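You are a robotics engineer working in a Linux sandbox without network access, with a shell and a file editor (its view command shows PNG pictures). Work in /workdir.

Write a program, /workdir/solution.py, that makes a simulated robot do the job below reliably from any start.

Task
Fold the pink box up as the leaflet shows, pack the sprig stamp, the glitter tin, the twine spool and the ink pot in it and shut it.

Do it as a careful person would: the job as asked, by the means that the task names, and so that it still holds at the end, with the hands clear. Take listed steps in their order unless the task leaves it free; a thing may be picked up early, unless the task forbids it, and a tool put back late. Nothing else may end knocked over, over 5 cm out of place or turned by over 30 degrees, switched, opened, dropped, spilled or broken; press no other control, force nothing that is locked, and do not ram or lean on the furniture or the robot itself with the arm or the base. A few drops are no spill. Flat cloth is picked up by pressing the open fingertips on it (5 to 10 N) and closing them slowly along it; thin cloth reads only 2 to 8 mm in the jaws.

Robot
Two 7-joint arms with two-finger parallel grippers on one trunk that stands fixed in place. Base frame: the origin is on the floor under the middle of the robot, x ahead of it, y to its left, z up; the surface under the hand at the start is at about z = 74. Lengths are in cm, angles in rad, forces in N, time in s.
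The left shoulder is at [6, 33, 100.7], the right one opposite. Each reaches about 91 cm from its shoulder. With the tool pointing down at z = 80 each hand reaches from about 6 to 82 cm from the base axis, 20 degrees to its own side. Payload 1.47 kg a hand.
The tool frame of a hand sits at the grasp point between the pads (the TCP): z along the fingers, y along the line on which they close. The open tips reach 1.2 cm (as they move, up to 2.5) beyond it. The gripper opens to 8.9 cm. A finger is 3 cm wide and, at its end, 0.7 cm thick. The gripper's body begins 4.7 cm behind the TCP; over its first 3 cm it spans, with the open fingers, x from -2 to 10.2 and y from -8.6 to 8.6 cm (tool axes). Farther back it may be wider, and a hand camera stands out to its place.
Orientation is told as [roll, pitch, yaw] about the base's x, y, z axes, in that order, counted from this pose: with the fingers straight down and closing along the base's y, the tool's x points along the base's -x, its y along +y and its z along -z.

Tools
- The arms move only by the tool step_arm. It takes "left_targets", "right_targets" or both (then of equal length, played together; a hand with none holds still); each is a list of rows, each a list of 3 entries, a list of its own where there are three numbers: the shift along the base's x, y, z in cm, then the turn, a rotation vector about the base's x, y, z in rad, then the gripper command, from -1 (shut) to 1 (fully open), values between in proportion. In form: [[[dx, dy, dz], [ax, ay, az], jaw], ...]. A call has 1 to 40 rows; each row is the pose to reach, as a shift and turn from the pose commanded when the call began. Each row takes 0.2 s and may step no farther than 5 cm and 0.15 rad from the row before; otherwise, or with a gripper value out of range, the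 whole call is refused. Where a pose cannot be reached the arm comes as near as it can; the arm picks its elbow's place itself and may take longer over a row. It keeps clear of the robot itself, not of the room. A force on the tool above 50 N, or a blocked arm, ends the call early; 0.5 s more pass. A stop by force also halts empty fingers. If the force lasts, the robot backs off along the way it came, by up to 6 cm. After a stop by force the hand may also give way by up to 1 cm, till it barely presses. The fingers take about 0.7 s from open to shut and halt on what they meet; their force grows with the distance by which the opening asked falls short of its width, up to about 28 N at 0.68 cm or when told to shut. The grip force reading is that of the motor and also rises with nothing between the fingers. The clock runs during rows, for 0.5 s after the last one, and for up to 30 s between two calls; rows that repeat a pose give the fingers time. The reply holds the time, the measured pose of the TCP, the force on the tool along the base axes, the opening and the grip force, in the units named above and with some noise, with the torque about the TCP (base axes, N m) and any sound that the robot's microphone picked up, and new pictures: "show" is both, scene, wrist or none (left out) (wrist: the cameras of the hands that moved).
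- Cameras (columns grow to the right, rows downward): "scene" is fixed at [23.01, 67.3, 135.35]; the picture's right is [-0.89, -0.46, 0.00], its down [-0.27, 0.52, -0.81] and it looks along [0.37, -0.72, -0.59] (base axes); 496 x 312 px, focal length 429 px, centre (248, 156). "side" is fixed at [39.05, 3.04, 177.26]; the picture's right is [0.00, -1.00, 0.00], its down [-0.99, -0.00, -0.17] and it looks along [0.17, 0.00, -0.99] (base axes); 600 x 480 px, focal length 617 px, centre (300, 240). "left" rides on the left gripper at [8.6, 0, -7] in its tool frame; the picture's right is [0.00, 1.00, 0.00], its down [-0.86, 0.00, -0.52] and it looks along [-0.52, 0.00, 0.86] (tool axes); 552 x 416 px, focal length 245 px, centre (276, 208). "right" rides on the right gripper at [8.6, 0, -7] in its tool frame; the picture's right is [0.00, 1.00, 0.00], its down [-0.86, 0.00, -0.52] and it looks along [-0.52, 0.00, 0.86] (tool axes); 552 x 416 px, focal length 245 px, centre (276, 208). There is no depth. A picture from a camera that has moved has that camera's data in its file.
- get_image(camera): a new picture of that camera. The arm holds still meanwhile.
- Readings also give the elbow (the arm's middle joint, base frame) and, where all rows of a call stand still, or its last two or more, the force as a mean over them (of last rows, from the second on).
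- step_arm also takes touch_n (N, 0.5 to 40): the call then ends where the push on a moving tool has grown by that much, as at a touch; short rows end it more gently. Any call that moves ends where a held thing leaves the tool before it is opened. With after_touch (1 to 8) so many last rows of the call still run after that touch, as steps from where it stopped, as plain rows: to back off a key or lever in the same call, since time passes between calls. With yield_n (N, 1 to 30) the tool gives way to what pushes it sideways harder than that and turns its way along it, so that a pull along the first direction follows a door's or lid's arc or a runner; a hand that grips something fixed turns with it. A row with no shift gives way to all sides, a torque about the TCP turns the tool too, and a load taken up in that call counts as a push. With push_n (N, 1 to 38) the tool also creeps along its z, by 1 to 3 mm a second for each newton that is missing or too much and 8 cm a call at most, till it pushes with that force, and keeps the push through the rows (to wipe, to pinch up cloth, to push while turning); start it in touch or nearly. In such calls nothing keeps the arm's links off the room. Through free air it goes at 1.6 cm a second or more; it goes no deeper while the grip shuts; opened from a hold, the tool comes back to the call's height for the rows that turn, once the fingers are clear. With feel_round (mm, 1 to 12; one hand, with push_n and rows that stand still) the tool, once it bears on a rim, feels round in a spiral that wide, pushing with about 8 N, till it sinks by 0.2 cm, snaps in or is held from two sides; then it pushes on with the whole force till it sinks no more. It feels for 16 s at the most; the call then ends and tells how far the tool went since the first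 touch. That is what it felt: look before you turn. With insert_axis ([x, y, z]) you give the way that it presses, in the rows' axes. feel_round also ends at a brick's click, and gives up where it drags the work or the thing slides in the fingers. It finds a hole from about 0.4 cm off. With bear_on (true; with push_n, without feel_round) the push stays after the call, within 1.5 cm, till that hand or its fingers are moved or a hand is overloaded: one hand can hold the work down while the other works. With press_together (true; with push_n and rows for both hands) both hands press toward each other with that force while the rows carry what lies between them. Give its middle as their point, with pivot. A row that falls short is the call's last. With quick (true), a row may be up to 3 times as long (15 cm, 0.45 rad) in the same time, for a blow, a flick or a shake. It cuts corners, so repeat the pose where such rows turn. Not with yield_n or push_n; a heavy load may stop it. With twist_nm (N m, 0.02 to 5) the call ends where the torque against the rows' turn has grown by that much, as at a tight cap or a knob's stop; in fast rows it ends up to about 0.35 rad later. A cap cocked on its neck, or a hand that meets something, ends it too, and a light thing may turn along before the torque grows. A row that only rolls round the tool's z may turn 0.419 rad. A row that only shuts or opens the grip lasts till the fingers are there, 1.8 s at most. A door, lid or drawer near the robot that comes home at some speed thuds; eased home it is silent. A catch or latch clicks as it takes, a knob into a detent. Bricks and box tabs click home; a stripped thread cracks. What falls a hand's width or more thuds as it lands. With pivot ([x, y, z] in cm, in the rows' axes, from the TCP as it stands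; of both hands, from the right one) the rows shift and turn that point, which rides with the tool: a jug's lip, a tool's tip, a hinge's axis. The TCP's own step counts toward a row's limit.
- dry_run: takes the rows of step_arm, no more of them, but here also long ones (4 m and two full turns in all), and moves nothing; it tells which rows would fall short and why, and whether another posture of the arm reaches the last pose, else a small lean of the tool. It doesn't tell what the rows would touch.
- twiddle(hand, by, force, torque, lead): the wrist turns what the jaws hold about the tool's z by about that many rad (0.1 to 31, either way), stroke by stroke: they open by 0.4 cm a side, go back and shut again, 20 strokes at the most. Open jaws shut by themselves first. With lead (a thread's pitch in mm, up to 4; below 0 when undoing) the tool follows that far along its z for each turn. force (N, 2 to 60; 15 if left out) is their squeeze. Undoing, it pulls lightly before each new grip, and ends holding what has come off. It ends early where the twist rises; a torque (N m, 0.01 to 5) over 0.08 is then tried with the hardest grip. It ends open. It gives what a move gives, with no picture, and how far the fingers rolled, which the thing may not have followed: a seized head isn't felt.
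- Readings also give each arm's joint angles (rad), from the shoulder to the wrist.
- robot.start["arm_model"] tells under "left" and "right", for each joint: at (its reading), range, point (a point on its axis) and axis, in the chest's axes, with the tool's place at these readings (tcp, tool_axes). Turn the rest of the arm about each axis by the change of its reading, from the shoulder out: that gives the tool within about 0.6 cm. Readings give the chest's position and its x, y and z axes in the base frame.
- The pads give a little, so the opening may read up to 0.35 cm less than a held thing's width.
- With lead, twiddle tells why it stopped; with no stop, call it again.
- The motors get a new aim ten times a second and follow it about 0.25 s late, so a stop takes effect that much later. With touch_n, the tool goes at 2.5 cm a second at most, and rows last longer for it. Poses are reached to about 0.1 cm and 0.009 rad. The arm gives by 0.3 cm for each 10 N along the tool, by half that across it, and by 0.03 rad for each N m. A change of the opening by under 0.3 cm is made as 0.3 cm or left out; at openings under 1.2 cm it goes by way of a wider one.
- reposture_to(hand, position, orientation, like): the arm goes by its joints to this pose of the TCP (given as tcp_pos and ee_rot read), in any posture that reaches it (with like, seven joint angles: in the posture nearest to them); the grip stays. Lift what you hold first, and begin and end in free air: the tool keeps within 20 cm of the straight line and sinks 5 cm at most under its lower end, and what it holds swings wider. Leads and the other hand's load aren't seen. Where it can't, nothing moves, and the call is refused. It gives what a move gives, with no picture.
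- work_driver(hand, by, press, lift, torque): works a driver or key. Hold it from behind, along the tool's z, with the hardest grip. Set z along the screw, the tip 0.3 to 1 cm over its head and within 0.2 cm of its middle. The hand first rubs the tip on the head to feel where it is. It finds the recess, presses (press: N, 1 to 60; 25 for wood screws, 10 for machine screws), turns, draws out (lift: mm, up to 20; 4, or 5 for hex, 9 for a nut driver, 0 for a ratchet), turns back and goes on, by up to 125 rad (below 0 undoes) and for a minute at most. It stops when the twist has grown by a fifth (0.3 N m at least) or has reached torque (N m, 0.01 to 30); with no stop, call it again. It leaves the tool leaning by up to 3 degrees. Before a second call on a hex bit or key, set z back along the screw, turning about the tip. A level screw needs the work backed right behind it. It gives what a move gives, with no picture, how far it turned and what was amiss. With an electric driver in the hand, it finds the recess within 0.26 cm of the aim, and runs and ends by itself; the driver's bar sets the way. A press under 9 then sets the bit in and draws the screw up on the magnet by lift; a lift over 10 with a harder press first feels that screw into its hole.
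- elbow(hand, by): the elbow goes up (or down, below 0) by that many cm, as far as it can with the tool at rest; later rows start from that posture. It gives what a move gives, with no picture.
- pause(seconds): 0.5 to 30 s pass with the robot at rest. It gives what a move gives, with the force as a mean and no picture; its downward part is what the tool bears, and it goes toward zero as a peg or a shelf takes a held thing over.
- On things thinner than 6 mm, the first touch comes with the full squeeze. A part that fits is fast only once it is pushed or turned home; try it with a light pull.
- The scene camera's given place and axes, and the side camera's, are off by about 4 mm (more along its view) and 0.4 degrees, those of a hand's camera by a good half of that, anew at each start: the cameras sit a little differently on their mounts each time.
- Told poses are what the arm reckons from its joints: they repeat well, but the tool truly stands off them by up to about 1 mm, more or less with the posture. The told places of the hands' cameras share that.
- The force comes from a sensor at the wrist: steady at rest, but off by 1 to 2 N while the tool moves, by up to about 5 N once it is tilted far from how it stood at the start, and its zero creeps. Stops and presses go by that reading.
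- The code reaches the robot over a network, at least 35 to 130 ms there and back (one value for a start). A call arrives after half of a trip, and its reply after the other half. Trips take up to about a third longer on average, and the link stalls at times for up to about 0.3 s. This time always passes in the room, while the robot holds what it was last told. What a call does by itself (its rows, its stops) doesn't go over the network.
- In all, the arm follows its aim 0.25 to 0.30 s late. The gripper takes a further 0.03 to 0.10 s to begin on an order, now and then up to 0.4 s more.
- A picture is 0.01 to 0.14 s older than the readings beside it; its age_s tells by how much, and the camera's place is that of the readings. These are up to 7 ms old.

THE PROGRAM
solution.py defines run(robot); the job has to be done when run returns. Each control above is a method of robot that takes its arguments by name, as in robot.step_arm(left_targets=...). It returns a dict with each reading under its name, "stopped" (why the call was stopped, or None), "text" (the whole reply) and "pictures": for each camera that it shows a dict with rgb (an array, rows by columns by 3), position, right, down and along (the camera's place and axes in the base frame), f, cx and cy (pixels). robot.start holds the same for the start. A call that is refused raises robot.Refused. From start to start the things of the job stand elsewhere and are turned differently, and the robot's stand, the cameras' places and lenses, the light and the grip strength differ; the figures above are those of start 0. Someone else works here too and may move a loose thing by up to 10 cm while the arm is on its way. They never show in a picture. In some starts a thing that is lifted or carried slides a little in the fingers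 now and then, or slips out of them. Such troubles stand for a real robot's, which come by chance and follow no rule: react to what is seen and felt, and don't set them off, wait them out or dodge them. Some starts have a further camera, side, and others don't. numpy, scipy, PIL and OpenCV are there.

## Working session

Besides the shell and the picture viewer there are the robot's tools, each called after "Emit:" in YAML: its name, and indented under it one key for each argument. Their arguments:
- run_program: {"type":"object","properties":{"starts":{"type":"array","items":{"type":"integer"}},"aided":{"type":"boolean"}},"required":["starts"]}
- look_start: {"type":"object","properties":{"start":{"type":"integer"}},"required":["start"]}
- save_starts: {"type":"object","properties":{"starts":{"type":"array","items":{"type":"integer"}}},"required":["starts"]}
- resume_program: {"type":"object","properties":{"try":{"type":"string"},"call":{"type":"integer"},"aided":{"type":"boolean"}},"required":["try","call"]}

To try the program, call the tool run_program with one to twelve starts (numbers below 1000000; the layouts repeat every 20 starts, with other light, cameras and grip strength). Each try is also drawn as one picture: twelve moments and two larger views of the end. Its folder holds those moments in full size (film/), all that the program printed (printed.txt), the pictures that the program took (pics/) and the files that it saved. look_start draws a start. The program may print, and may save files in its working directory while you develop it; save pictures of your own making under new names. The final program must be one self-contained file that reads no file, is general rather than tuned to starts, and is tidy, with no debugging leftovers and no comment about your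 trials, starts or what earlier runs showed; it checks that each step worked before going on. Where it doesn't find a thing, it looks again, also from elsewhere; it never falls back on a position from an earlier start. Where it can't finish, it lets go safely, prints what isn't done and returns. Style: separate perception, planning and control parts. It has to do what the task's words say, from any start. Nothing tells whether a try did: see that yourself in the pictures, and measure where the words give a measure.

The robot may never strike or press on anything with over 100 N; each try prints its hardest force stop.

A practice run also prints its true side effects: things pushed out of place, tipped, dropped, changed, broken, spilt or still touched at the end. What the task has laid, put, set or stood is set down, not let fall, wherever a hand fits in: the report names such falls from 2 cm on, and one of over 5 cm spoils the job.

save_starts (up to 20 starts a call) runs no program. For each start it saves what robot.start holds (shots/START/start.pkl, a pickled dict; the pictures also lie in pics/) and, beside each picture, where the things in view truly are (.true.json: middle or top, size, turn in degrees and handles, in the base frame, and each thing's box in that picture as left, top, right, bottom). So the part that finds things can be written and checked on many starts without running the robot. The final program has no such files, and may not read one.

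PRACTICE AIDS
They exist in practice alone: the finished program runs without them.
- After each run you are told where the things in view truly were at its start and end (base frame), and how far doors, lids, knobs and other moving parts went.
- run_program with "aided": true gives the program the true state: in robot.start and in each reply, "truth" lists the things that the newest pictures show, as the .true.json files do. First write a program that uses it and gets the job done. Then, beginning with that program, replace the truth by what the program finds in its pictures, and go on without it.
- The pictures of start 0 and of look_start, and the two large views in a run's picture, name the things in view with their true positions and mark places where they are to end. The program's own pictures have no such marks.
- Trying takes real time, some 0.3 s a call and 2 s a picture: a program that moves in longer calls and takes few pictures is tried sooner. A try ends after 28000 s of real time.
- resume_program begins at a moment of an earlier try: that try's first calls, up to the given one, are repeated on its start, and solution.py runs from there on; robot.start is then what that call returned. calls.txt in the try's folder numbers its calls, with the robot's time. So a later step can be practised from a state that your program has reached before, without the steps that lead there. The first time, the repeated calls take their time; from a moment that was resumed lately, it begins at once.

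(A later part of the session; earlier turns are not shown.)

```bash
cd /workdir; cat src/h_job.py
```

```text
class Folder:
    """The steps of the leaflet. Each looks at the box first, so that it can be taken up again."""
    SIDE_STATES = [sweep(name + ' side', 96) for name in SIDES]
    CHAIN_STATES = [chain(wall, curl, curl) for wall in range(0, 91, 10) for curl in range(0, 91, 9)]
    TRAY = {**chain(90, 90, 90), 'near side': 90.0, 'far side': 90.0}

    def __init__(self, bench, carrier):
        self.bench, self.arms, self.carrier = bench, bench.arms, carrier

    @property
    def box(self):
        return self.bench.box

    def square_up(self, *choices, place=work_place):
        """Surveys the table, clears the work zone, and slides the box to its place unless it lies there."""
        bench = self.bench
        for slack in (1.0, 1.0, 1.5, 2.0, 2.5):
            bench.survey(*choices)
            goal = place(self.box, bench.room)
            if not bench.packed and place is work_place:
                self.carrier.clear_for(goal)
            if all(abs(goal[name] - self.box[name]) < limit * slack
                   for name, limit in (('x', 0.8), ('y', 2.0), ('yaw', 3.0))):
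                return
            if slack > 2:
                raise Setback('the box does not follow the fingers')
            if self.box['front wall'] > 80:
                self.slide_tray(goal)
            else:
                self.slide_blank(goal)
            bench.box = goal

    def slide_blank(self, goal):
        bench = self.bench
        spots = {bench.front_hand: (-2.0, TO_LID), bench.lid_hand: (19.0, TO_FRONT)}
        for hand, spot in spots.items():
            bench.travel(hand, dragging(self.box, goal, *spot)[0])
        bench.look(bench.front_hand, drift=1.0)
        self.arms.move_both({hand: dragging(self.box, goal, *spot) for hand, spot in spots.items()})
        self.arms.move_both({hand: easing_off(self.arms.pose(hand), 8) for hand in HANDS})

    def grip_front_wall(self):
        bench, hand = self.bench, self.bench.front_hand
        bench.travel(hand, on_front_wall(self.box, 4, 12))
        bench.look(hand)
        self.arms.move(hand, [on_front_wall(self.box, opening, z) for opening, z in (
            (3, 8), (3, 6), (3, 4), (3, 1.8), (1.6, 1.8), (1.6, 1.8))] + [on_front_wall(self.box, 0.25)] * 4)
        if not 0.6 < self.arms.pose(hand).opening < 1.5:
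            raise Setback('the fingers did not close on the front wall')

    def free_front_wall(self):
        self.arms.move(self.bench.front_hand, [on_front_wall(self.box, 3)] * 3 + [on_front_wall(self.box, 3, 9)])

    def slide_tray(self, goal):
        self.grip_front_wall()
        self.arms.move(self.bench.front_hand,
                       dwell([on_front_wall(stage, 0.25) for stage in slide_stages(self.box, goal)]))
        self.bench.box = goal
        self.free_front_wall()

    def prepare(self):
        self.square_up()
        self.bench.calibrate()

    def hold_base(self, hand, v, force):
        how = {'lean': 35, 'toward': TO_FRONT if v > 0 else TO_LID}
        self.bench.travel(hand, tool(self.box, (0, v, 8), **how))
        self.bench.look(hand)
        self.arms.move(hand, pressing(self.box, (0, v), CARD, force, **how))
        self.check_push(hand, force)

    def check_push(self, hand, force):
        if self.arms.strain(hand)[2] < 0.45 * force:
            raise Setback(f'the {hand} hand found nothing to press on')

    def lift_edge(self, hand, leaf, top, squeeze, curl):
        self.arms.glide({hand: leaf.beside(9.0, 4.0)})
        self.arms.move(hand, leaf.landing())
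        floor = self.arms.pose(hand).position[2] - leaf.pad(0, 0).position[2]
        self.arms.move(hand, leaf.lifting(np.clip(floor, -0.15, 0.2), top, squeeze, curl))

    def overfold(self, hand, leaf, angle, seconds):
        """Card springs back to about six tenths of the angle at which it was held."""
        self.arms.move(hand, leaf.beside(9.0) + leaf.folding(angle))
        if seconds:
            self.arms.wait(seconds)
        self.arms.move(hand, leaf.leaving(angle))

    def fold_ears(self):
        bench = self.bench
        self.square_up(*(sweep(f'{side} {end} ear') for side in SIDES for end in ('front', 'back')))
        for end, worker, holder, v in (('front', bench.front_hand, bench.lid_hand, 7),
                                       ('back', bench.lid_hand, bench.front_hand, -7)):
            self.hold_base(holder, v, 20)
            for side in SIDES:
                self.fold_ear(worker, side, end)
            bench.travel(worker, tool(self.box, (0, -3 * v, 14), opening=OPEN))
            bench.let_up(holder)
            bench.travel(holder, tool(self.box, (0, 3 * v, 14), opening=OPEN))

    def fold_ear(self, hand, side, end):
        name, angle = f'{side} {end} ear', 152.0
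        for attempt in range(5):
            self.bench.travel(hand, ear_leaf(self.box, side, end).viewpoint())
            self.bench.look(hand, sweep(name))
            if self.box[name] > 82 - 2 * attempt:
                return
            leaf = ear_leaf(self.box, side, end)
            if self.box[name] < 15:
                self.lift_edge(hand, leaf, 35, 0.4 + 0.15 * attempt, -0.2)
                self.arms.move(hand, leaf.beside(3.0, 0.4))
            elif self.box[name] > 70:
                angle = min(angle + 8, 166)
            self.overfold(hand, leaf, angle, 12)
            self.bench.expect({name: 90.0})
        raise Setback(f'the {name} does not stand')

    def raise_side(self, name):
        bench, hand = self.bench, self.bench.front_hand
        bench.travel(hand, Side(self.box, name).viewpoint())
        bench.look(hand, sweep(name + ' side', 88))
        side = Side(self.box, name)
        self.arms.move(hand, side.raising())
        bench.expect({name + ' side': 90.0})
        return side

    def crease_sides(self):
        for name in SIDES:
            if self.box[name + ' side'] < 40:
                side = self.raise_side(name)
                self.arms.wait(8)
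                self.arms.move(self.bench.front_hand, side.leaving())
                self.bench.expect({name + ' side': 53.0})

    def look_at_front_wall(self):
        self.bench.travel(self.bench.front_hand, FrontWall(self.box).viewpoint())
        self.bench.look(self.bench.front_hand, *self.SIDE_STATES, self.CHAIN_STATES, drift=0.3)
        return FrontWall(self.box)

    def loosen_front_wall(self):
        """Gets the inner wall's edge off the table, which takes a firm hold on the base."""
        arms, hand = self.arms, self.bench.front_hand
        for attempt in range(6):
            wall = self.look_at_front_wall()
            if wall.edge_height > 2.8:
                return
            self.lift_edge(hand, wall.leaf, 40, 0.45 + 0.15 * (attempt % 3), 0.5)
            arms.wait(1)
            arms.move(hand, wall.coaxing_up())
            arms.wait(4)
            arms.move(hand, wall.coaxing_off())
            self.bench.expect(chain(25, 10, 2))
        raise Setback('the front wall does not come off the table')

    def hold_sides_up(self):
        """The sides spring back, so the lid hand ends up pressing on both back ears."""
        bench, arms, front, back = self.bench, self.arms, self.bench.front_hand, self.bench.lid_hand
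        self.raise_side('near')
        bench.let_up(back, 8)
        bench.travel(back, tool(self.box, (0, 20, 14), opening=OPEN))
        bench.travel(back, tool(self.box, (0, 20, 14), camera=TO_LID, opening=OPEN))
        bench.travel(back, on_back_ears(self.box, 12, 8))
        bench.look(back, sweep('near side', 96), sweep('far side', 88))
        if self.box['near side'] < 78 or self.box['far side'] < 35:
            raise Setback('a side did not come up')
        arms.move(back, taking_near_side(self.box))
        self.check_push(back, 10)
        bench.let_up(front)
        self.raise_side('far')
        arms.move(back, taking_both_sides(self.box))
        bench.let_up(front)

    def roll_front_wall(self):
        """Pushes the front wall over until its inner wall stays curled toward the tray."""
        arms, hand = self.arms, self.bench.front_hand
        for _ in range(4):
            wall = self.look_at_front_wall()
            if not self.sides_stand():
                raise Setback('a side has got away')
            if wall.curl > 75:
                return
            arms.move(hand, wall.rolling())
            arms.wait(10)
            arms.move(hand, wall.rolling_off())
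            self.bench.expect(chain(51, 45, 50))
        raise Setback('the inner wall does not curl over')

    def pinch_front_wall(self):
        """The pinch traps the front ears, which frees the lid hand."""
        bench, arms = self.bench, self.arms
        arms.move(bench.front_hand, FrontWall(self.box).pinching())
        if not 0.7 < arms.pose(bench.front_hand).opening < 1.4:
            raise Setback('the fingers did not close on the front wall')
        bench.expect(self.TRAY)
        bench.let_up(bench.lid_hand, 8)

    def lock_tabs(self):
        """Presses on the wall top. The pinch is eased meanwhile, so that the tabs can sink into their slots."""
        bench, arms, front, back = self.bench, self.arms, self.bench.front_hand, self.bench.lid_hand
        wall, arms.sounds = FrontWall(self.box), ''
        aside = shifted(wall.locking()[0], self.box.axes @ (0, 22, 2))
        bench.travel(back, shifted(arms.aim[back], self.box.axes @ (0, 10, 2)))
        bench.travel(back, aside)
        arms.move(back, wall.locking())
        for opening in (1.4, 0.6, 1.4, 0.6, 1.4):
            arms.bear_down(back, 38)
            arms.move(front, [wall.astride(opening)] * 4)
            if opening > 1 and self.tabs_clicked():
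                break
        arms.bear_down(back, 36)
        arms.move(front, [wall.astride(3)] * 3 + [wall.astride(3, 9)])
        if not self.tabs_clicked():
            arms.move(front, wall.helping_to_lock())
            bench.let_up(front, 5)
        bench.let_up(back, 5)
        arms.glide({back: [aside]})

    def tabs_clicked(self):
        return self.arms.sounds.count('click') >= 2

    def sides_stand(self):
        return min(self.box[name + ' side'] for name in SIDES) > 76

    def tray_stands(self):
        return self.sides_stand() and self.box['front wall'] > 68 and sum(map(self.box.__getitem__, FRONT_CHAIN)) > 205

    def close_tray(self):
        self.square_up(*self.SIDE_STATES, self.CHAIN_STATES)
        if not self.tray_stands():
            self.hold_base(self.bench.lid_hand, 6, 25)
            self.crease_sides()
            self.loosen_front_wall()
            self.hold_sides_up()
            self.roll_front_wall()
            self.pinch_front_wall()
            self.lock_tabs()
            self.bench.survey(*self.SIDE_STATES, self.CHAIN_STATES)
        if not self.tray_stands():
            raise Setback('the inner wall has sprung out')
        self.bench.expect(self.TRAY)

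    def float_lid(self):
        """Rocking the tray toward the lid sets the back crease a little, so that the lid floats."""
        bench, hand = self.bench, self.bench.front_hand
        for top in (38, 42, 46, None):
            if self.box['back wall'] > 6:
                return
            if top is None:
                raise Setback('the lid does not float')
            self.grip_front_wall()
            rocks = list(np.linspace(0, top, 11))
            self.arms.move(hand, dwell([on_front_wall(self.box, 0.25, rock=rock) for rock in rocks]))
            self.arms.wait(4)
            self.arms.move(hand, dwell([on_front_wall(self.box, 0.25, rock=rock) for rock in reversed(rocks)]))
            self.free_front_wall()
            bench.expect({'back wall': 9.0})
            bench.survey(sweep('back wall', 24))

    def fold_lid_leaves(self):
        targets = {'far wing': (161.0, 12, 88), 'near wing': (161.0, 12, 88), 'flap': (94.0, 0, 36)}
        self.square_up(sweep('back wall', 24), *map(sweep, targets))
        self.float_lid()
        for name, target in targets.items():
            self.fold_lid_leaf(name, *target)

    def fold_lid_leaf(self, name, angle, seconds, enough):
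        """One hand gets under the leaf; the other presses the lid flat, which pries the leaf up."""
        bench, arms, front, back = self.bench, self.arms, self.bench.front_hand, self.bench.lid_hand
        bench.travel(front, tool(self.box, (0, 18, 6), 35))
        floating, flat = self.box['back wall'], self.box[name] < 18
        if flat:
            bench.travel(back, prying(self.box, name)[0][0])
            bench.look(back, sweep('back wall', 24))
            arms.move(back, dwell(prying(self.box, name)[0], 1))
        arms.move(front, pressing(self.box, (0, 18), CARD, 25, gaps=(3.5, 2.5, 1.8, 1.2, 0.7, 0.3), lean=35))
        bench.expect({'back wall': 0.0, 'base': floating})
        try:
            self.check_push(front, 25)
            if flat:
                _, up, out = prying(self.box, name)
                arms.move(back, dwell(up, 12))
                arms.move(back, out)
                bench.expect({name: 31.0})
            for attempt in range(4):
                bench.travel(back, lid_leaf(self.box, name).viewpoint())
                bench.look(back, sweep(name), sweep('base', 24))
                if self.box[name] > enough - attempt:
                    break
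                if self.box[name] < 15 or attempt == 3:
                    raise Setback(f'the {name} does not come up')
                self.overfold(back, lid_leaf(self.box, name), angle + 3 * attempt, seconds)
                bench.expect({name: 0.58 * angle if seconds else 45.0})
        finally:
            bench.expect({'back wall': floating, 'base': 0.0})
        bench.let_up(front, 5)

    def raise_back_wall(self):
        bench, arms, hand = self.bench, self.arms, self.bench.lid_hand
        self.square_up(sweep('back wall', 88), place=packing_place)
        if self.box['back wall'] < 34:
            self.grip_front_wall()
            bench.travel(hand, wedge(self.box, (0, 34, 9)))
            arms.move(hand, [wedge(self.box, (0, v, 0.9)) for v in (34, 26.4)]
                      + dwell([under_lid(self.box, angle) for angle in range(6, 102, 5)]))
            arms.wait(12)
            arms.move(hand, [under_lid(self.box, angle) for angle in range(93, 36, -8)] + [under_lid(self.box, 37, 22)])
            self.free_front_wall()
            bench.expect({'back wall': 45.0})
            bench.survey(sweep('back wall', 88))
        if self.box['back wall'] < 34:
            raise Setback('the back wall does not stay up')


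class Closer:
    """Shuts the lid: one hand guides the back wall and the lid, the other tucks the flap in."""

    def __init__(self, bench, folder):
        self.bench, self.arms, self.folder = bench, bench.arms, folder
        self.tuck = 98.0
        self.states = [{'back wall': float(back), 'lid': float(lid)}
                       for back in range(32, 97, 8) for lid in range(0, 97, 8)]

    def is_shut(self):
        box = self.bench.box
        return box['back wall'] > 80 and abs(box['back wall'] + box['lid'] - 180) < 5

    def shut(self):
        bench = self.bench
        self.folder.square_up(self.states, sweep('flap'), place=packing_place)
        if not self.is_shut():
            self.bring_lid_over()
            self.tuck_flap()
            self.press_home()
            self.arms.wait(5)
            bench.survey(self.states, sweep('flap'))
        if not self.is_shut():
            self.tuck += 3
            raise Setback('the lid has not stayed shut')

    def bring_lid_over(self):
        bench, arms, front, back = self.bench, self.arms, self.bench.front_hand, self.bench.lid_hand
        bench.travel(front, tool(bench.box, (0, -8, 11), 42))
        bench.look(front, self.states)
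        plan = Closing(bench.box)
        arms.move(front, pressing(bench.box, (0, -7.2), WALL_TOP + HALF, 26, lean=42))
        self.folder.check_push(front, 26)
        bench.travel(back, plan.behind_lid(30, 0, 22))
        if bench.box['lid'] < 20:
            path = [plan.behind_lid(angle, 0) for angle in range(30, 91, 5)]
            path += dwell([plan.behind_lid(90, angle) for angle in range(5, 31, 5)]) + [plan.cap(48, 1.4)]
        else:
            path = [plan.behind_lid(30, 0)] + [shifted(plan.cap(50, gap), -min(gap / 4, 1) * UP)
                                               for gap in np.arange(12, 1, -1.0)]
        arms.move(back, dwell(path + [plan.cap(43, 0.8)]))
        held = arms.pose(front)._replace(opening=0.0)
        arms.move(front, [held] + [plan.guard(v, z) for v, z in (
            (-7.2, 5.4), (-7.2, 5.7), (-8.6, 5.6), (-9.3, 4.2), (-9.3, 2.7))])
        arms.move(back, dwell([plan.cap(slope) for slope in (35, 30, 25, 21, 19)]))
        arms.move(front, dwell([plan.guard(v, 2.7) for v in (-9.0, -8.7, -8.5)]))
        arms.move(front, [plan.guard(-11, 2.7), plan.on_flap(19, 35, 8), plan.on_flap(19, 0, 6)])
        bench.expect({'back wall': 90.0, 'lid': 71.0})

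    def tuck_flap(self):
        bench, front, back = self.bench, self.bench.front_hand, self.bench.lid_hand
        bench.look(front, sweep('lid', 88, 48), sweep('flap'), drift=0.1)
        if abs(bench.box['back wall'] + bench.box['lid'] - 161) > 9:
            raise Setback('the lid has not come down')
        plan = Closing(bench.box)
        stages = [(19, flap, 25) for flap in (15, 30, 38, 45, 52, 60, 68, 76, 84, 90, 94, self.tuck, self.tuck)]
        stages += [(17, self.tuck, 28), (15, self.tuck, 31), (13, self.tuck - 1, 34), (11, self.tuck - 2, 34)]
        forces = [np.interp(flap, (45, 100), (0, 8)) + (slope < 19) for slope, flap, _ in stages]
        self.arms.move_both({
            front: dwell([plan.on_flap(slope, flap, lean=lean, force=force)
                          for (slope, flap, lean), force in zip(stages, forces)]),
            back: dwell([plan.cap(slope, force=0.8 * force) for (slope, _, _), force in zip(stages, forces)])})
        pose = self.arms.aim[front]
        self.arms.move_both({front: [shifted(pose, bench.box.axes @ shift) for shift in (
            (0, -1.5, 0.2), (0, -4, 0.5), (0, -8, 4))], back: [plan.cap(11)] * 3})
        bench.expect({'back wall': 87.0, 'lid': 83.0, 'flap': 90.0})

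    def press_home(self):
        bench, arms, back = self.bench, self.arms, self.bench.lid_hand
        bench.look(bench.front_hand, sweep('lid', 88, 48), sweep('flap'), drift=0.1)
        plan = Closing(bench.box)
        arms.move(back, dwell([plan.cap(slope) for slope in (9, 7, 5, 3, 1.5, 0, -1.5)]))
        arms.wait(8)
        pose = arms.aim[back]
        arms.move(back, [shifted(pose, bench.box.axes @ shift) for shift in ((0, 0.5, 0.3), (0, 0.5, 0.3), (0, 1, 10))])
        bench.expect({'back wall': 88.0, 'lid': 92.0})


# ======================================================================================
# The job
# ======================================================================================

class Job:
    def __init__(self, robot):
        self.setbacks = (Setback, robot.Refused)
        self.bench = Bench(robot)
        self.carrier = Carrier(self.bench)
        self.folder = Folder(self.bench, self.carrier)
        self.closer = Closer(self.bench, self.folder)

    def steps(self):
        """Each step with the number of attempts that it gets."""
        return [('lay the blank square', self.folder.prepare, 8),
                ('fold the ears up', self.folder.fold_ears, 4),
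                ('raise the sides and roll the front wall in', self.folder.close_tray, 4),
                ('fold the wings and the flap up', self.folder.fold_lid_leaves, 5),
                ('raise the back wall', self.folder.raise_back_wall, 4),
                ('pack the items', self.carrier.pack, 10),
                ('shut the lid', self.closer.shut, 4)]

    def withdraw(self):
        """Lets go of everything and draws each low hand back along its fingers."""
        arms = self.bench.arms
        for _ in range(2):
            try:
                self.carrier.let_go()
                paths = {}
                for hand in HANDS:
                    pose = arms.pose(hand)
                    if 0.3 < pose.opening < 3:
                        pose = pose._replace(opening=3.0)
                    back = -pose.rotation[:, 2] * 9 * (pose.position[2] < TABLE_Z + 25)
                    paths[hand] = [pose] * 3 + [shifted(pose, back * share) for share in (0.1, 0.4, 0.7, 1)]
                arms.move_both(paths)
                self.bench.rest(*HANDS)
                return
            except self.setbacks as trouble:
                print(f'While drawing back: {trouble}')

    def attempt(self, title, step, attempts):
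        for _ in range(attempts):
            try:
                step()
                return True
            except self.setbacks as trouble:
                print(f'Could not {title} yet: {trouble}')
                self.withdraw()
        return False

    def run(self):
        steps = self.steps()
        for index, step in enumerate(steps):
            if not self.attempt(*step):
                print('Not done: ' + '; '.join(title for title, _, _ in steps[index:]))
                return
        print('The box is folded, packed and shut.')


def run(robot):
    Job(robot).run()
```

```bash
cd /workdir; cat src/a_geometry.py src/c_planning.py
```

```text
"""Folds the pink mailer box, packs the four craft items in it and shuts it.

Parts: geometry, perception, planning, control and the job itself.
Lengths are in cm, forces in N and angles in degrees. The box frame has its origin on the table
under the middle of the base, u across the blank (away from the robot), v toward the lid and z up.
"""
import re
from collections import namedtuple
from contextlib import suppress

import cv2
import numpy as np
from scipy.spatial import cKDTree
from scipy.spatial.transform import Rotation

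# ======================================================================================
# Geometry
# ======================================================================================

TABLE_Z = 74.0
TABLE_DEPTH = 59.0
CARD = 0.3
HALF = CARD / 2
OPEN = 8.89
HANDS = {'left': 1, 'right': -1}
SIDES = {'far': 1, 'near': -1}
TOOL_DOWN = np.diag([-1.0, 1.0, -1.0])

Pose = namedtuple('Pose', 'position rotation opening load', defaults=[None])
Panel = namedtuple('Panel', 'parent hinge outward outline')
Shape = namedtuple('Shape', 'width length height round')

ITEMS = {
    'sprig stamp': Shape(4.0, 5.5, 2.2, False),
    'glitter tin': Shape(4.3, 4.3, 2.0, True),
    'twine spool': Shape(3.4, 3.4, 2.0, True),
    'ink pot': Shape(3.6, 3.6, 2.1, True),
}


def vec(*values):
    return np.array(values, float)


def sin(angle):
    return np.sin(np.radians(angle))


def cos(angle):
    return np.cos(np.radians(angle))


def unit(v):
    return np.asarray(v, float) / np.linalg.norm(v)


def wrap(angle, period=360.0):
    return (angle + period / 2) % period - period / 2


def spin(rotvec):
    return Rotation.from_rotvec(rotvec).as_matrix()


def about_z(angle):
    return np.array([[cos(angle), -sin(angle), 0], [sin(angle), cos(angle), 0], [0, 0, 1]])


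def turn_between(start, end):
    return Rotation.from_matrix(end @ start.T).as_rotvec()


def tip_reach(opening):
    """How far the finger tips stand beyond the TCP: the finger links swing on an arc."""
    return np.sqrt(5.5 ** 2 - (opening / 2 - 0.9) ** 2) - 3.004


def block(xs, ys, zs, pitch=2.0):
    """A grid of points that fills a cuboid."""
    axes = [np.linspace(lo, hi, int(abs(hi - lo) / pitch) + 2) for lo, hi in (xs, ys, zs)]
    return np.stack(np.meshgrid(*axes), -1).reshape(-1, 3)


def footprint(shape, yaw):
    """Points round an item's foot; yaw is that of its long side."""
    if shape.round:
        ring = [(cos(a), sin(a), 0) for a in range(0, 360, 20)]
    else:
        ring = [(a, b, 0) for a in (-1, 0, 1) for b in (-1, 0, 1)]
    return np.array(ring) * (shape.length / 2, shape.width / 2, 0) @ about_z(yaw).T


def finger_parts(opening):
    """Convex point clouds of the fingers and their knuckles, in the tool frame."""
    tip, pad = tip_reach(opening), opening / 2
    parts = []
    for s in (-1, 1):
        parts.append(np.vstack([block((-1.6, 1.6), (s * pad, s * (pad + 0.7)), (tip - 0.9, tip)),
                                block((-1.6, 1.6), (s * pad, s * (pad + 1.4)), (tip - 4.6, tip - 0.9))]))
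        parts.append(np.vstack([block((-1.9, 1.9), (s * pad, s * (pad + 2.0)), (tip - 6.0, tip - 4.6)),
                                block((-1.9, 1.9), (s * pad, s * (pad + 4.2)), (tip - 9.5, tip - 6.0))]))
    return parts


HAND_BODY = [block((-3.8, 3.8), (-6.0, 6.0), (-17.0, -7.0)),
             block((2.0, 10.2), (-3.0, 3.0), (-11.0, -4.7)),
             block((-5.5, 5.0), (-5.0, 5.0), (-32.0, -11.0), 3.0)]


def hand_parts(pose):
    """Convex point clouds of a hand at a pose, in the base frame; the fingers come first."""
    return [part @ pose.rotation.T + pose.position for part in finger_parts(pose.opening) + HAND_BODY]


def _blank():
    def mirrored(half):
        return half + [(-u, v) for u, v in reversed(half)]

    panels = {
        'base': Panel(None, (0, 8.17), (0, -1), mirrored([(8.65, 8.17), (8.65, -8.15)])),
        'front wall': Panel('base', (0, -8.15), (0, -1), mirrored([(8.7, -8.15), (8.7, -12.65)])),
        'wall top': Panel('front wall', (0, -12.65), (0, -1), mirrored([(8.3, -12.65), (8.3, -13.33)])),
        'inner wall': Panel('wall top', (0, -13.33), (0, -1), mirrored(
            [(8.3, -13.33), (7.9, -17.62), (6.3, -17.62), (6.3, -17.92), (3.0, -17.92), (3.0, -17.62)])),
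        'back wall': Panel(None, (0, 8.17), (0, 1), mirrored([(8.6, 8.17), (8.6, 12.67)])),
        'lid': Panel('back wall', (0, 12.67), (0, 1), mirrored([(8.2, 12.67), (8.2, 27.97)])),
        'flap': Panel('lid', (0, 27.97), (0, 1), mirrored([(7.6, 27.97), (6.5, 31.6)])),
    }
    for name, s in SIDES.items():
        def sided(points):
            return [(s * u, v) for u, v in points]

        side = name + ' side'
        panels[side] = Panel('base', (s * 8.65, 0), (s, 0), sided(
            [(8.65, -7.82), (13.1, -7.82), (13.1, 7.82), (8.65, 7.82)]))
        panels[name + ' front ear'] = Panel(side, (0, -7.82), (0, -1), sided(
            [(8.95, -7.82), (12.95, -7.82), (12.95, -11.7), (12.0, -13.65), (8.95, -13.65)]))
        panels[name + ' back ear'] = Panel(side, (0, 7.82), (0, 1), sided(
            [(8.95, 7.82), (12.95, 7.82), (12.95, 11.2), (12.0, 13.0), (8.95, 13.0)]))
        panels[name + ' wing'] = Panel('lid', (s * 8.2, 0), (s, 0), sided(
            [(8.2, 13.3), (9.5, 13.6), (10.5, 14.8), (11.2, 15.8), (11.85, 17.2), (11.85, 25.8), (8.2, 27.2)]))
    return {name: Panel(p.parent, vec(*p.hinge, HALF), vec(*p.outward, 0),
                        np.array([(u, v, HALF) for u, v in p.outline])) for name, p in panels.items()}


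PANELS = _blank()
UP = vec(0, 0, 1)


class Box:
    """Where the box lies (x, y, and yaw of its v axis) and the angle of the crease of each panel.

    The base counts as a panel that can tip up about its back crease.
    """

    def __init__(self, values, handed=None):
        self.values = {**dict.fromkeys(PANELS, 0.0), **values}
        yaw = self.values['yaw']
        self.handed = handed or (1 if sin(yaw) > 0 else -1)
        self.origin = vec(self.values['x'], self.values['y'], TABLE_Z)
        self.axes = np.stack([self.handed * vec(sin(yaw), -cos(yaw), 0), vec(cos(yaw), sin(yaw), 0), UP], 1)

    def __getitem__(self, name):
        return self.values[name]

    def having(self, values):
        return Box({**self.values, **values}, self.handed)

    def to_world(self, points):
        return np.asarray(points, float) @ self.axes.T + self.origin

    def to_box(self, points):
        return (np.asarray(points, float) - self.origin) @ self.axes

    def placements(self):
        """For each panel, the matrix and shift that carry flat-blank points into the base frame."""
        placed = {None: (self.axes, self.origin)}
        for name, panel in PANELS.items():
            matrix, shift = placed[panel.parent]
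            angle = self.values[name]
            if angle:
                o = panel.outward
                fold = (np.eye(3) + (cos(angle) - 1) * (np.outer(o, o) + np.outer(UP, UP))
                        + sin(angle) * (np.outer(UP, o) - np.outer(o, UP)))
                matrix, shift = matrix @ fold, shift + matrix @ (panel.hinge - fold @ panel.hinge)
            placed[name] = matrix, shift
        return placed

    def outlines(self, eye=None):
        """The outline of each panel in the base frame; with an eye, that of the face turned to it."""
        placed, result = self.placements(), {}
        for name, panel in PANELS.items():
            matrix, shift = placed[name]
            result[name] = panel.outline @ matrix.T + shift
            if eye is not None:
                result[name] += matrix[:, 2] * HALF * np.sign((eye - result[name][0]) @ matrix[:, 2])
        return result


class Leaflet:
    """The standing leaflet: the middle of its bottom edge and its yaw. It leans back."""
    WIDTH, SLOPE, LEAN = 42.4, 30.4, 30.0

    def __init__(self, x, y, yaw):
        self.origin, self.axes = vec(x, y, TABLE_Z), about_z(yaw)

    def on_board(self, points):
        """Base-frame places of (across, up the slope) points."""
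        across, up = np.asarray(points, float).T
        return np.stack([up * sin(self.LEAN), across, up * cos(self.LEAN)], 1) @ self.axes.T + self.origin

    def board(self, margin=0.0):
        a, h = self.WIDTH / 2 + margin, self.SLOPE + margin
        return self.on_board([(-a, -margin), (a, -margin), (a, h), (-a, h)])

    def distance(self, points):
        """How far each point stays outside the leaflet and the room behind it."""
        depth, across, z = ((np.atleast_2d(points) - self.origin) @ self.axes).T
        return np.max([z * sin(self.LEAN) - depth * cos(self.LEAN), np.abs(across) - self.WIDTH / 2,
                       z - self.SLOPE * cos(self.LEAN)], 0)


class Room(namedtuple('Room', 'edge right left leaflet')):
    """The x of the table's near edge, the y of its two ends, and the leaflet. A wall stands behind."""

    def on_table(self, point, margin=0.0):
        return (self.edge + margin < point[0] < self.edge + TABLE_DEPTH - margin
                and self.right + margin < point[1] < self.left - margin)

    def distance(self, points):
        return np.minimum(self.leaflet.distance(points), self.edge + TABLE_DEPTH - np.atleast_2d(points)[:, 0])

    def backdrop(self):
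        """The leaflet, the wall and the floor, as polygons."""
        wall = [(self.edge + TABLE_DEPTH, y, TABLE_Z + z) for y, z in ((-200, 0), (200, 0), (200, 99), (-200, 99))]
        floor = [(self.edge - gap, y, TABLE_Z) for gap, y in ((9, -200), (9, 200), (200, 200), (200, -200))]
        return [self.leaflet.board(1.0), np.array(wall), np.array(floor)]


# ======================================================================================
# Planning: travel and the items
# ======================================================================================

Grasp = namedtuple('Grasp', 'yaw tilt width')


def heading(rotation, hand):
    """The tool's turn about the vertical, counted within the range of that hand's wrist."""
    _, _, z, w = Rotation.from_matrix(rotation @ TOOL_DOWN).as_quat()
    return HANDS[hand] * ((HANDS[hand] * np.degrees(2 * np.arctan2(z, w)) + 50) % 360 - 50)


def orientation(yaw, pitch=0.0):
    return about_z(yaw) @ spin((0, np.radians(pitch), 0)) @ TOOL_DOWN


def between(hand, start, end):
    """A straight way to a pose that turns the wrist the way round that it can go."""
    yaws = [heading(pose.rotation, hand) for pose in (start, end)]
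    leans = [turn_between(TOOL_DOWN, about_z(-yaw) @ pose.rotation) for yaw, pose in zip(yaws, (start, end))]
    count = 1 + int(max(abs(yaws[1] - yaws[0]) / 7.5, np.linalg.norm(end.position - start.position) / 3.5))
    return [Pose(start.position + (end.position - start.position) * t,
                 about_z(yaws[0] + (yaws[1] - yaws[0]) * t) @ spin(leans[0] + (leans[1] - leans[0]) * t) @ TOOL_DOWN,
                 end.opening) for t in np.arange(1, count + 1) / count]


def through(hand, poses):
    return [pose for start, end in zip(poses, poses[1:]) for pose in between(hand, start, end)]


def shifted(pose, shift):
    return pose._replace(position=pose.position + shift, load=None)


def at_height(pose, height):
    """The pose raised, where it is lower, to a height above the table."""
    return shifted(pose, UP * max(0.0, TABLE_Z + height - pose.position[2]))


def rest_pose(hand):
    """Out of the way, with the camera over the table's near edge and a view of that half of it."""
    return Pose(vec(40, 27 * HANDS[hand], TABLE_Z + 36), orientation(10 * HANDS[hand], 8), OPEN)


class Obstacles:
    """What a hand has to keep clear of."""

    def __init__(self, room, box, items=()):
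        self.room = room
        shares = np.linspace(0, 1, 12)[:, None, None]
        clouds = []
        for outline in box.outlines().values():
            rim = (outline + (np.roll(outline, -1, 0) - outline) * shares).reshape(-1, 3)
            clouds += [outline.mean(0) + (rim - outline.mean(0)) * k for k in (1.0, 0.75, 0.5, 0.25)]
        for item in items:
            shape = ITEMS[item.name]
            clouds += [item.position + footprint(shape, item.yaw) + UP * shape.height * k for k in (0.5, 1.0)]
        points = np.vstack(clouds)
        self.tree = cKDTree(np.vstack([points[points[:, 2] > TABLE_Z + 0.5], np.zeros((1, 3))]))

    def clearance(self, poses):
        points = np.vstack([part for pose in poses for part in hand_parts(pose)])
        return min(self.room.distance(points).min(), self.tree.query(points, distance_upper_bound=5.0)[0].min())

    def clearest(self, ways, enough=2.0):
        """The first of the ways that is clear enough, or else the clearest."""
        clearances = []
        for way in ways:
            clearances.append(self.clearance(way))
            if clearances[-1] >= enough:
                break
        return ways[int(np.argmax(clearances))]


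def travel_path(hand, start, goal, obstacles):
    """Up, across and down to a pose, as low as is clear; where need be, in front of the leaflet."""
    front = obstacles.room.leaflet.origin[0] - 12
    ways = []
    for height in (12, 18, 26):
        top, over = at_height(start, height), at_height(goal, height)
        for detour in ([], [shifted(pose, vec(min(0.0, front - pose.position[0]), 0, 0)) for pose in (top, over)]):
            ways.append(through(hand, [top] + detour + [over]))
    way = obstacles.clearest(ways)
    lift = [at_height(start, way[0].position[2] - TABLE_Z)] if start.position[2] < TABLE_Z + 11 else []
    return lift + way + between(hand, way[-1], goal)


def grasp_pose(grasp, place, slack=0.0, height=0.0):
    """The hand round an item whose foot is at a place, the lowest finger corner just off the surface."""
    rotation = orientation(grasp.yaw, grasp.tilt)
    along = rotation[:, 2]
    tip = place + along * (1, 1, 0) + UP * (0.35 + 1.55 * abs(sin(grasp.tilt)) + height)
    return Pose(tip - along * tip_reach(grasp.width), rotation, float(np.clip(grasp.width + slack, 0, OPEN)))


def grasp_choices(hand, item, shoulder, obstacles):
    """Grasps that keep clear, the upright ones first. A tilt leans the hand back toward its shoulder."""
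    shape = ITEMS[item.name]
    bearing = np.degrees(np.arctan2(*(item.position - shoulder)[1::-1]))
    if shape.round:
        turns = [(bearing + 15 * k, shape.width) for k in range(24)]
    else:
        turns = [(item.yaw + 90 * k, shape.length if k % 2 else shape.width) for k in range(4)]
    choices = []
    for yaw, width in turns:
        facing = cos(yaw - bearing)
        twist = HANDS[hand] * (heading(orientation(yaw), hand) - bearing)
        for tilt in (0, 10, 20, 30, 40, 50) if abs(facing) > 0.7 else (0,):
            grasp = Grasp(yaw, -tilt * np.sign(facing), width)
            pose = grasp_pose(grasp, item.position, 2.4)
            if np.vstack(hand_parts(pose)[4:])[:, 2].min() > TABLE_Z + 1.5:
                room = min(obstacles.clearance([pose, shifted(pose, 6 * UP)]), 2.0)
                if room > 0.5:
                    cost = tilt + 8 * (2 - room) + abs(twist - 35) / 30 + 20 * (width > shape.width)
                    choices.append((cost, grasp))
    return [grasp for _, grasp in sorted(choices)]


def carry_path(hand, start, goal, obstacles):
    """A level way for a held item: straight, or along a lane nearer to the robot."""
    room = obstacles.room
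    ways = [between(hand, start, goal)]
    for lane in (room.leaflet.origin[0] - 11, min(goal.position[0], start.position[0]), room.edge + 4):
        first, second = (shifted(pose, vec(min(0.0, lane - pose.position[0]), 0, 0)) for pose in (start, goal))
        for rotation in (start.rotation, goal.rotation, TOOL_DOWN):
            ways.append(through(hand, [start, first, first._replace(rotation=rotation),
                                       second._replace(rotation=rotation), second, goal]))
    return obstacles.clearest(ways, 1.5)


BLANK_MIDDLE = 6.9
WORK_ZONE = [(-19, 19, -19, 39), (-11, 11, -22, 0), (-6, 6, -26, 45)]


def work_place(box, room):
    """The box square to the table, between the near edge and the leaflet, where both hands reach all of it."""
    side = np.sign(sin(box['yaw']))
    strip = room.leaflet.origin[0] - room.edge
    x = room.edge + np.clip(min(0.48 * strip, 54 - room.edge), 14.2, 20)
    return box.having({'x': x, 'y': -side * np.interp(x, (44, 56), (BLANK_MIDDLE, 3.0)),
                       'yaw': box['yaw'] + wrap(90 * side - box['yaw'])})


def slide_stages(box, goal):
    """The box on its way to a place: it turns about the blank's middle first, then it shifts."""
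    middle = box.to_world((0, BLANK_MIDDLE, 0))
    turned = []
    for yaw in np.linspace(box['yaw'], goal['yaw'], 2 + int(abs(goal['yaw'] - box['yaw']) / 4))[1:]:
        x, y, _ = middle - BLANK_MIDDLE * vec(cos(yaw), sin(yaw), 0)
        turned.append(box.having({'x': x, 'y': y, 'yaw': yaw}))
    start = turned[-1].origin
    count = 2 + int(np.linalg.norm(goal.origin - start) / 1.2)
    return turned + [goal.having({'x': x, 'y': y}) for x, y, _ in np.linspace(start, goal.origin, count)[1:]]


def room_to_spare(points, box, goal):
    """How far points on the table are from all that the blank sweeps and the hands need at its place."""
    def outside(local, u0, u1, v0, v1):
        u, v = local[..., 0], local[..., 1]
        return np.hypot(np.maximum(0, np.maximum(u0 - u, u - u1)), np.maximum(0, np.maximum(v0 - v, v - v1)))

    gaps = [outside(goal.to_box(points), *zone) for zone in WORK_ZONE]
    gaps += [outside(stage.to_box(points), *zone) for stage in [box] + slide_stages(box, goal)
             for zone in ((-13.6, 13.6, -14, 27.5), (-9, 9, -18.3, 32))]
    return np.min(gaps, 0)


def parking_places(hand, item, others, room, box, goal):
    """Free places on a hand's side of the table that it reaches upright, the best first."""
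    places = block((room.edge + 6, 66), HANDS[hand] * vec(15, 52), (TABLE_Z, TABLE_Z), 1.5)
    places = places[[room.on_table(place, 4.0) for place in places]]
    spare = np.minimum(room_to_spare(places, box, goal), room.distance(places) - 4)
    for other in others:
        spare = np.minimum(spare, np.linalg.norm(places - other.position, axis=1) - 5)
    cost = np.linalg.norm(places - item.position, axis=1) + 20 * np.maximum(0, 5 - spare)
    return places[np.argsort(cost)][spare[np.argsort(cost)] > 3]
```

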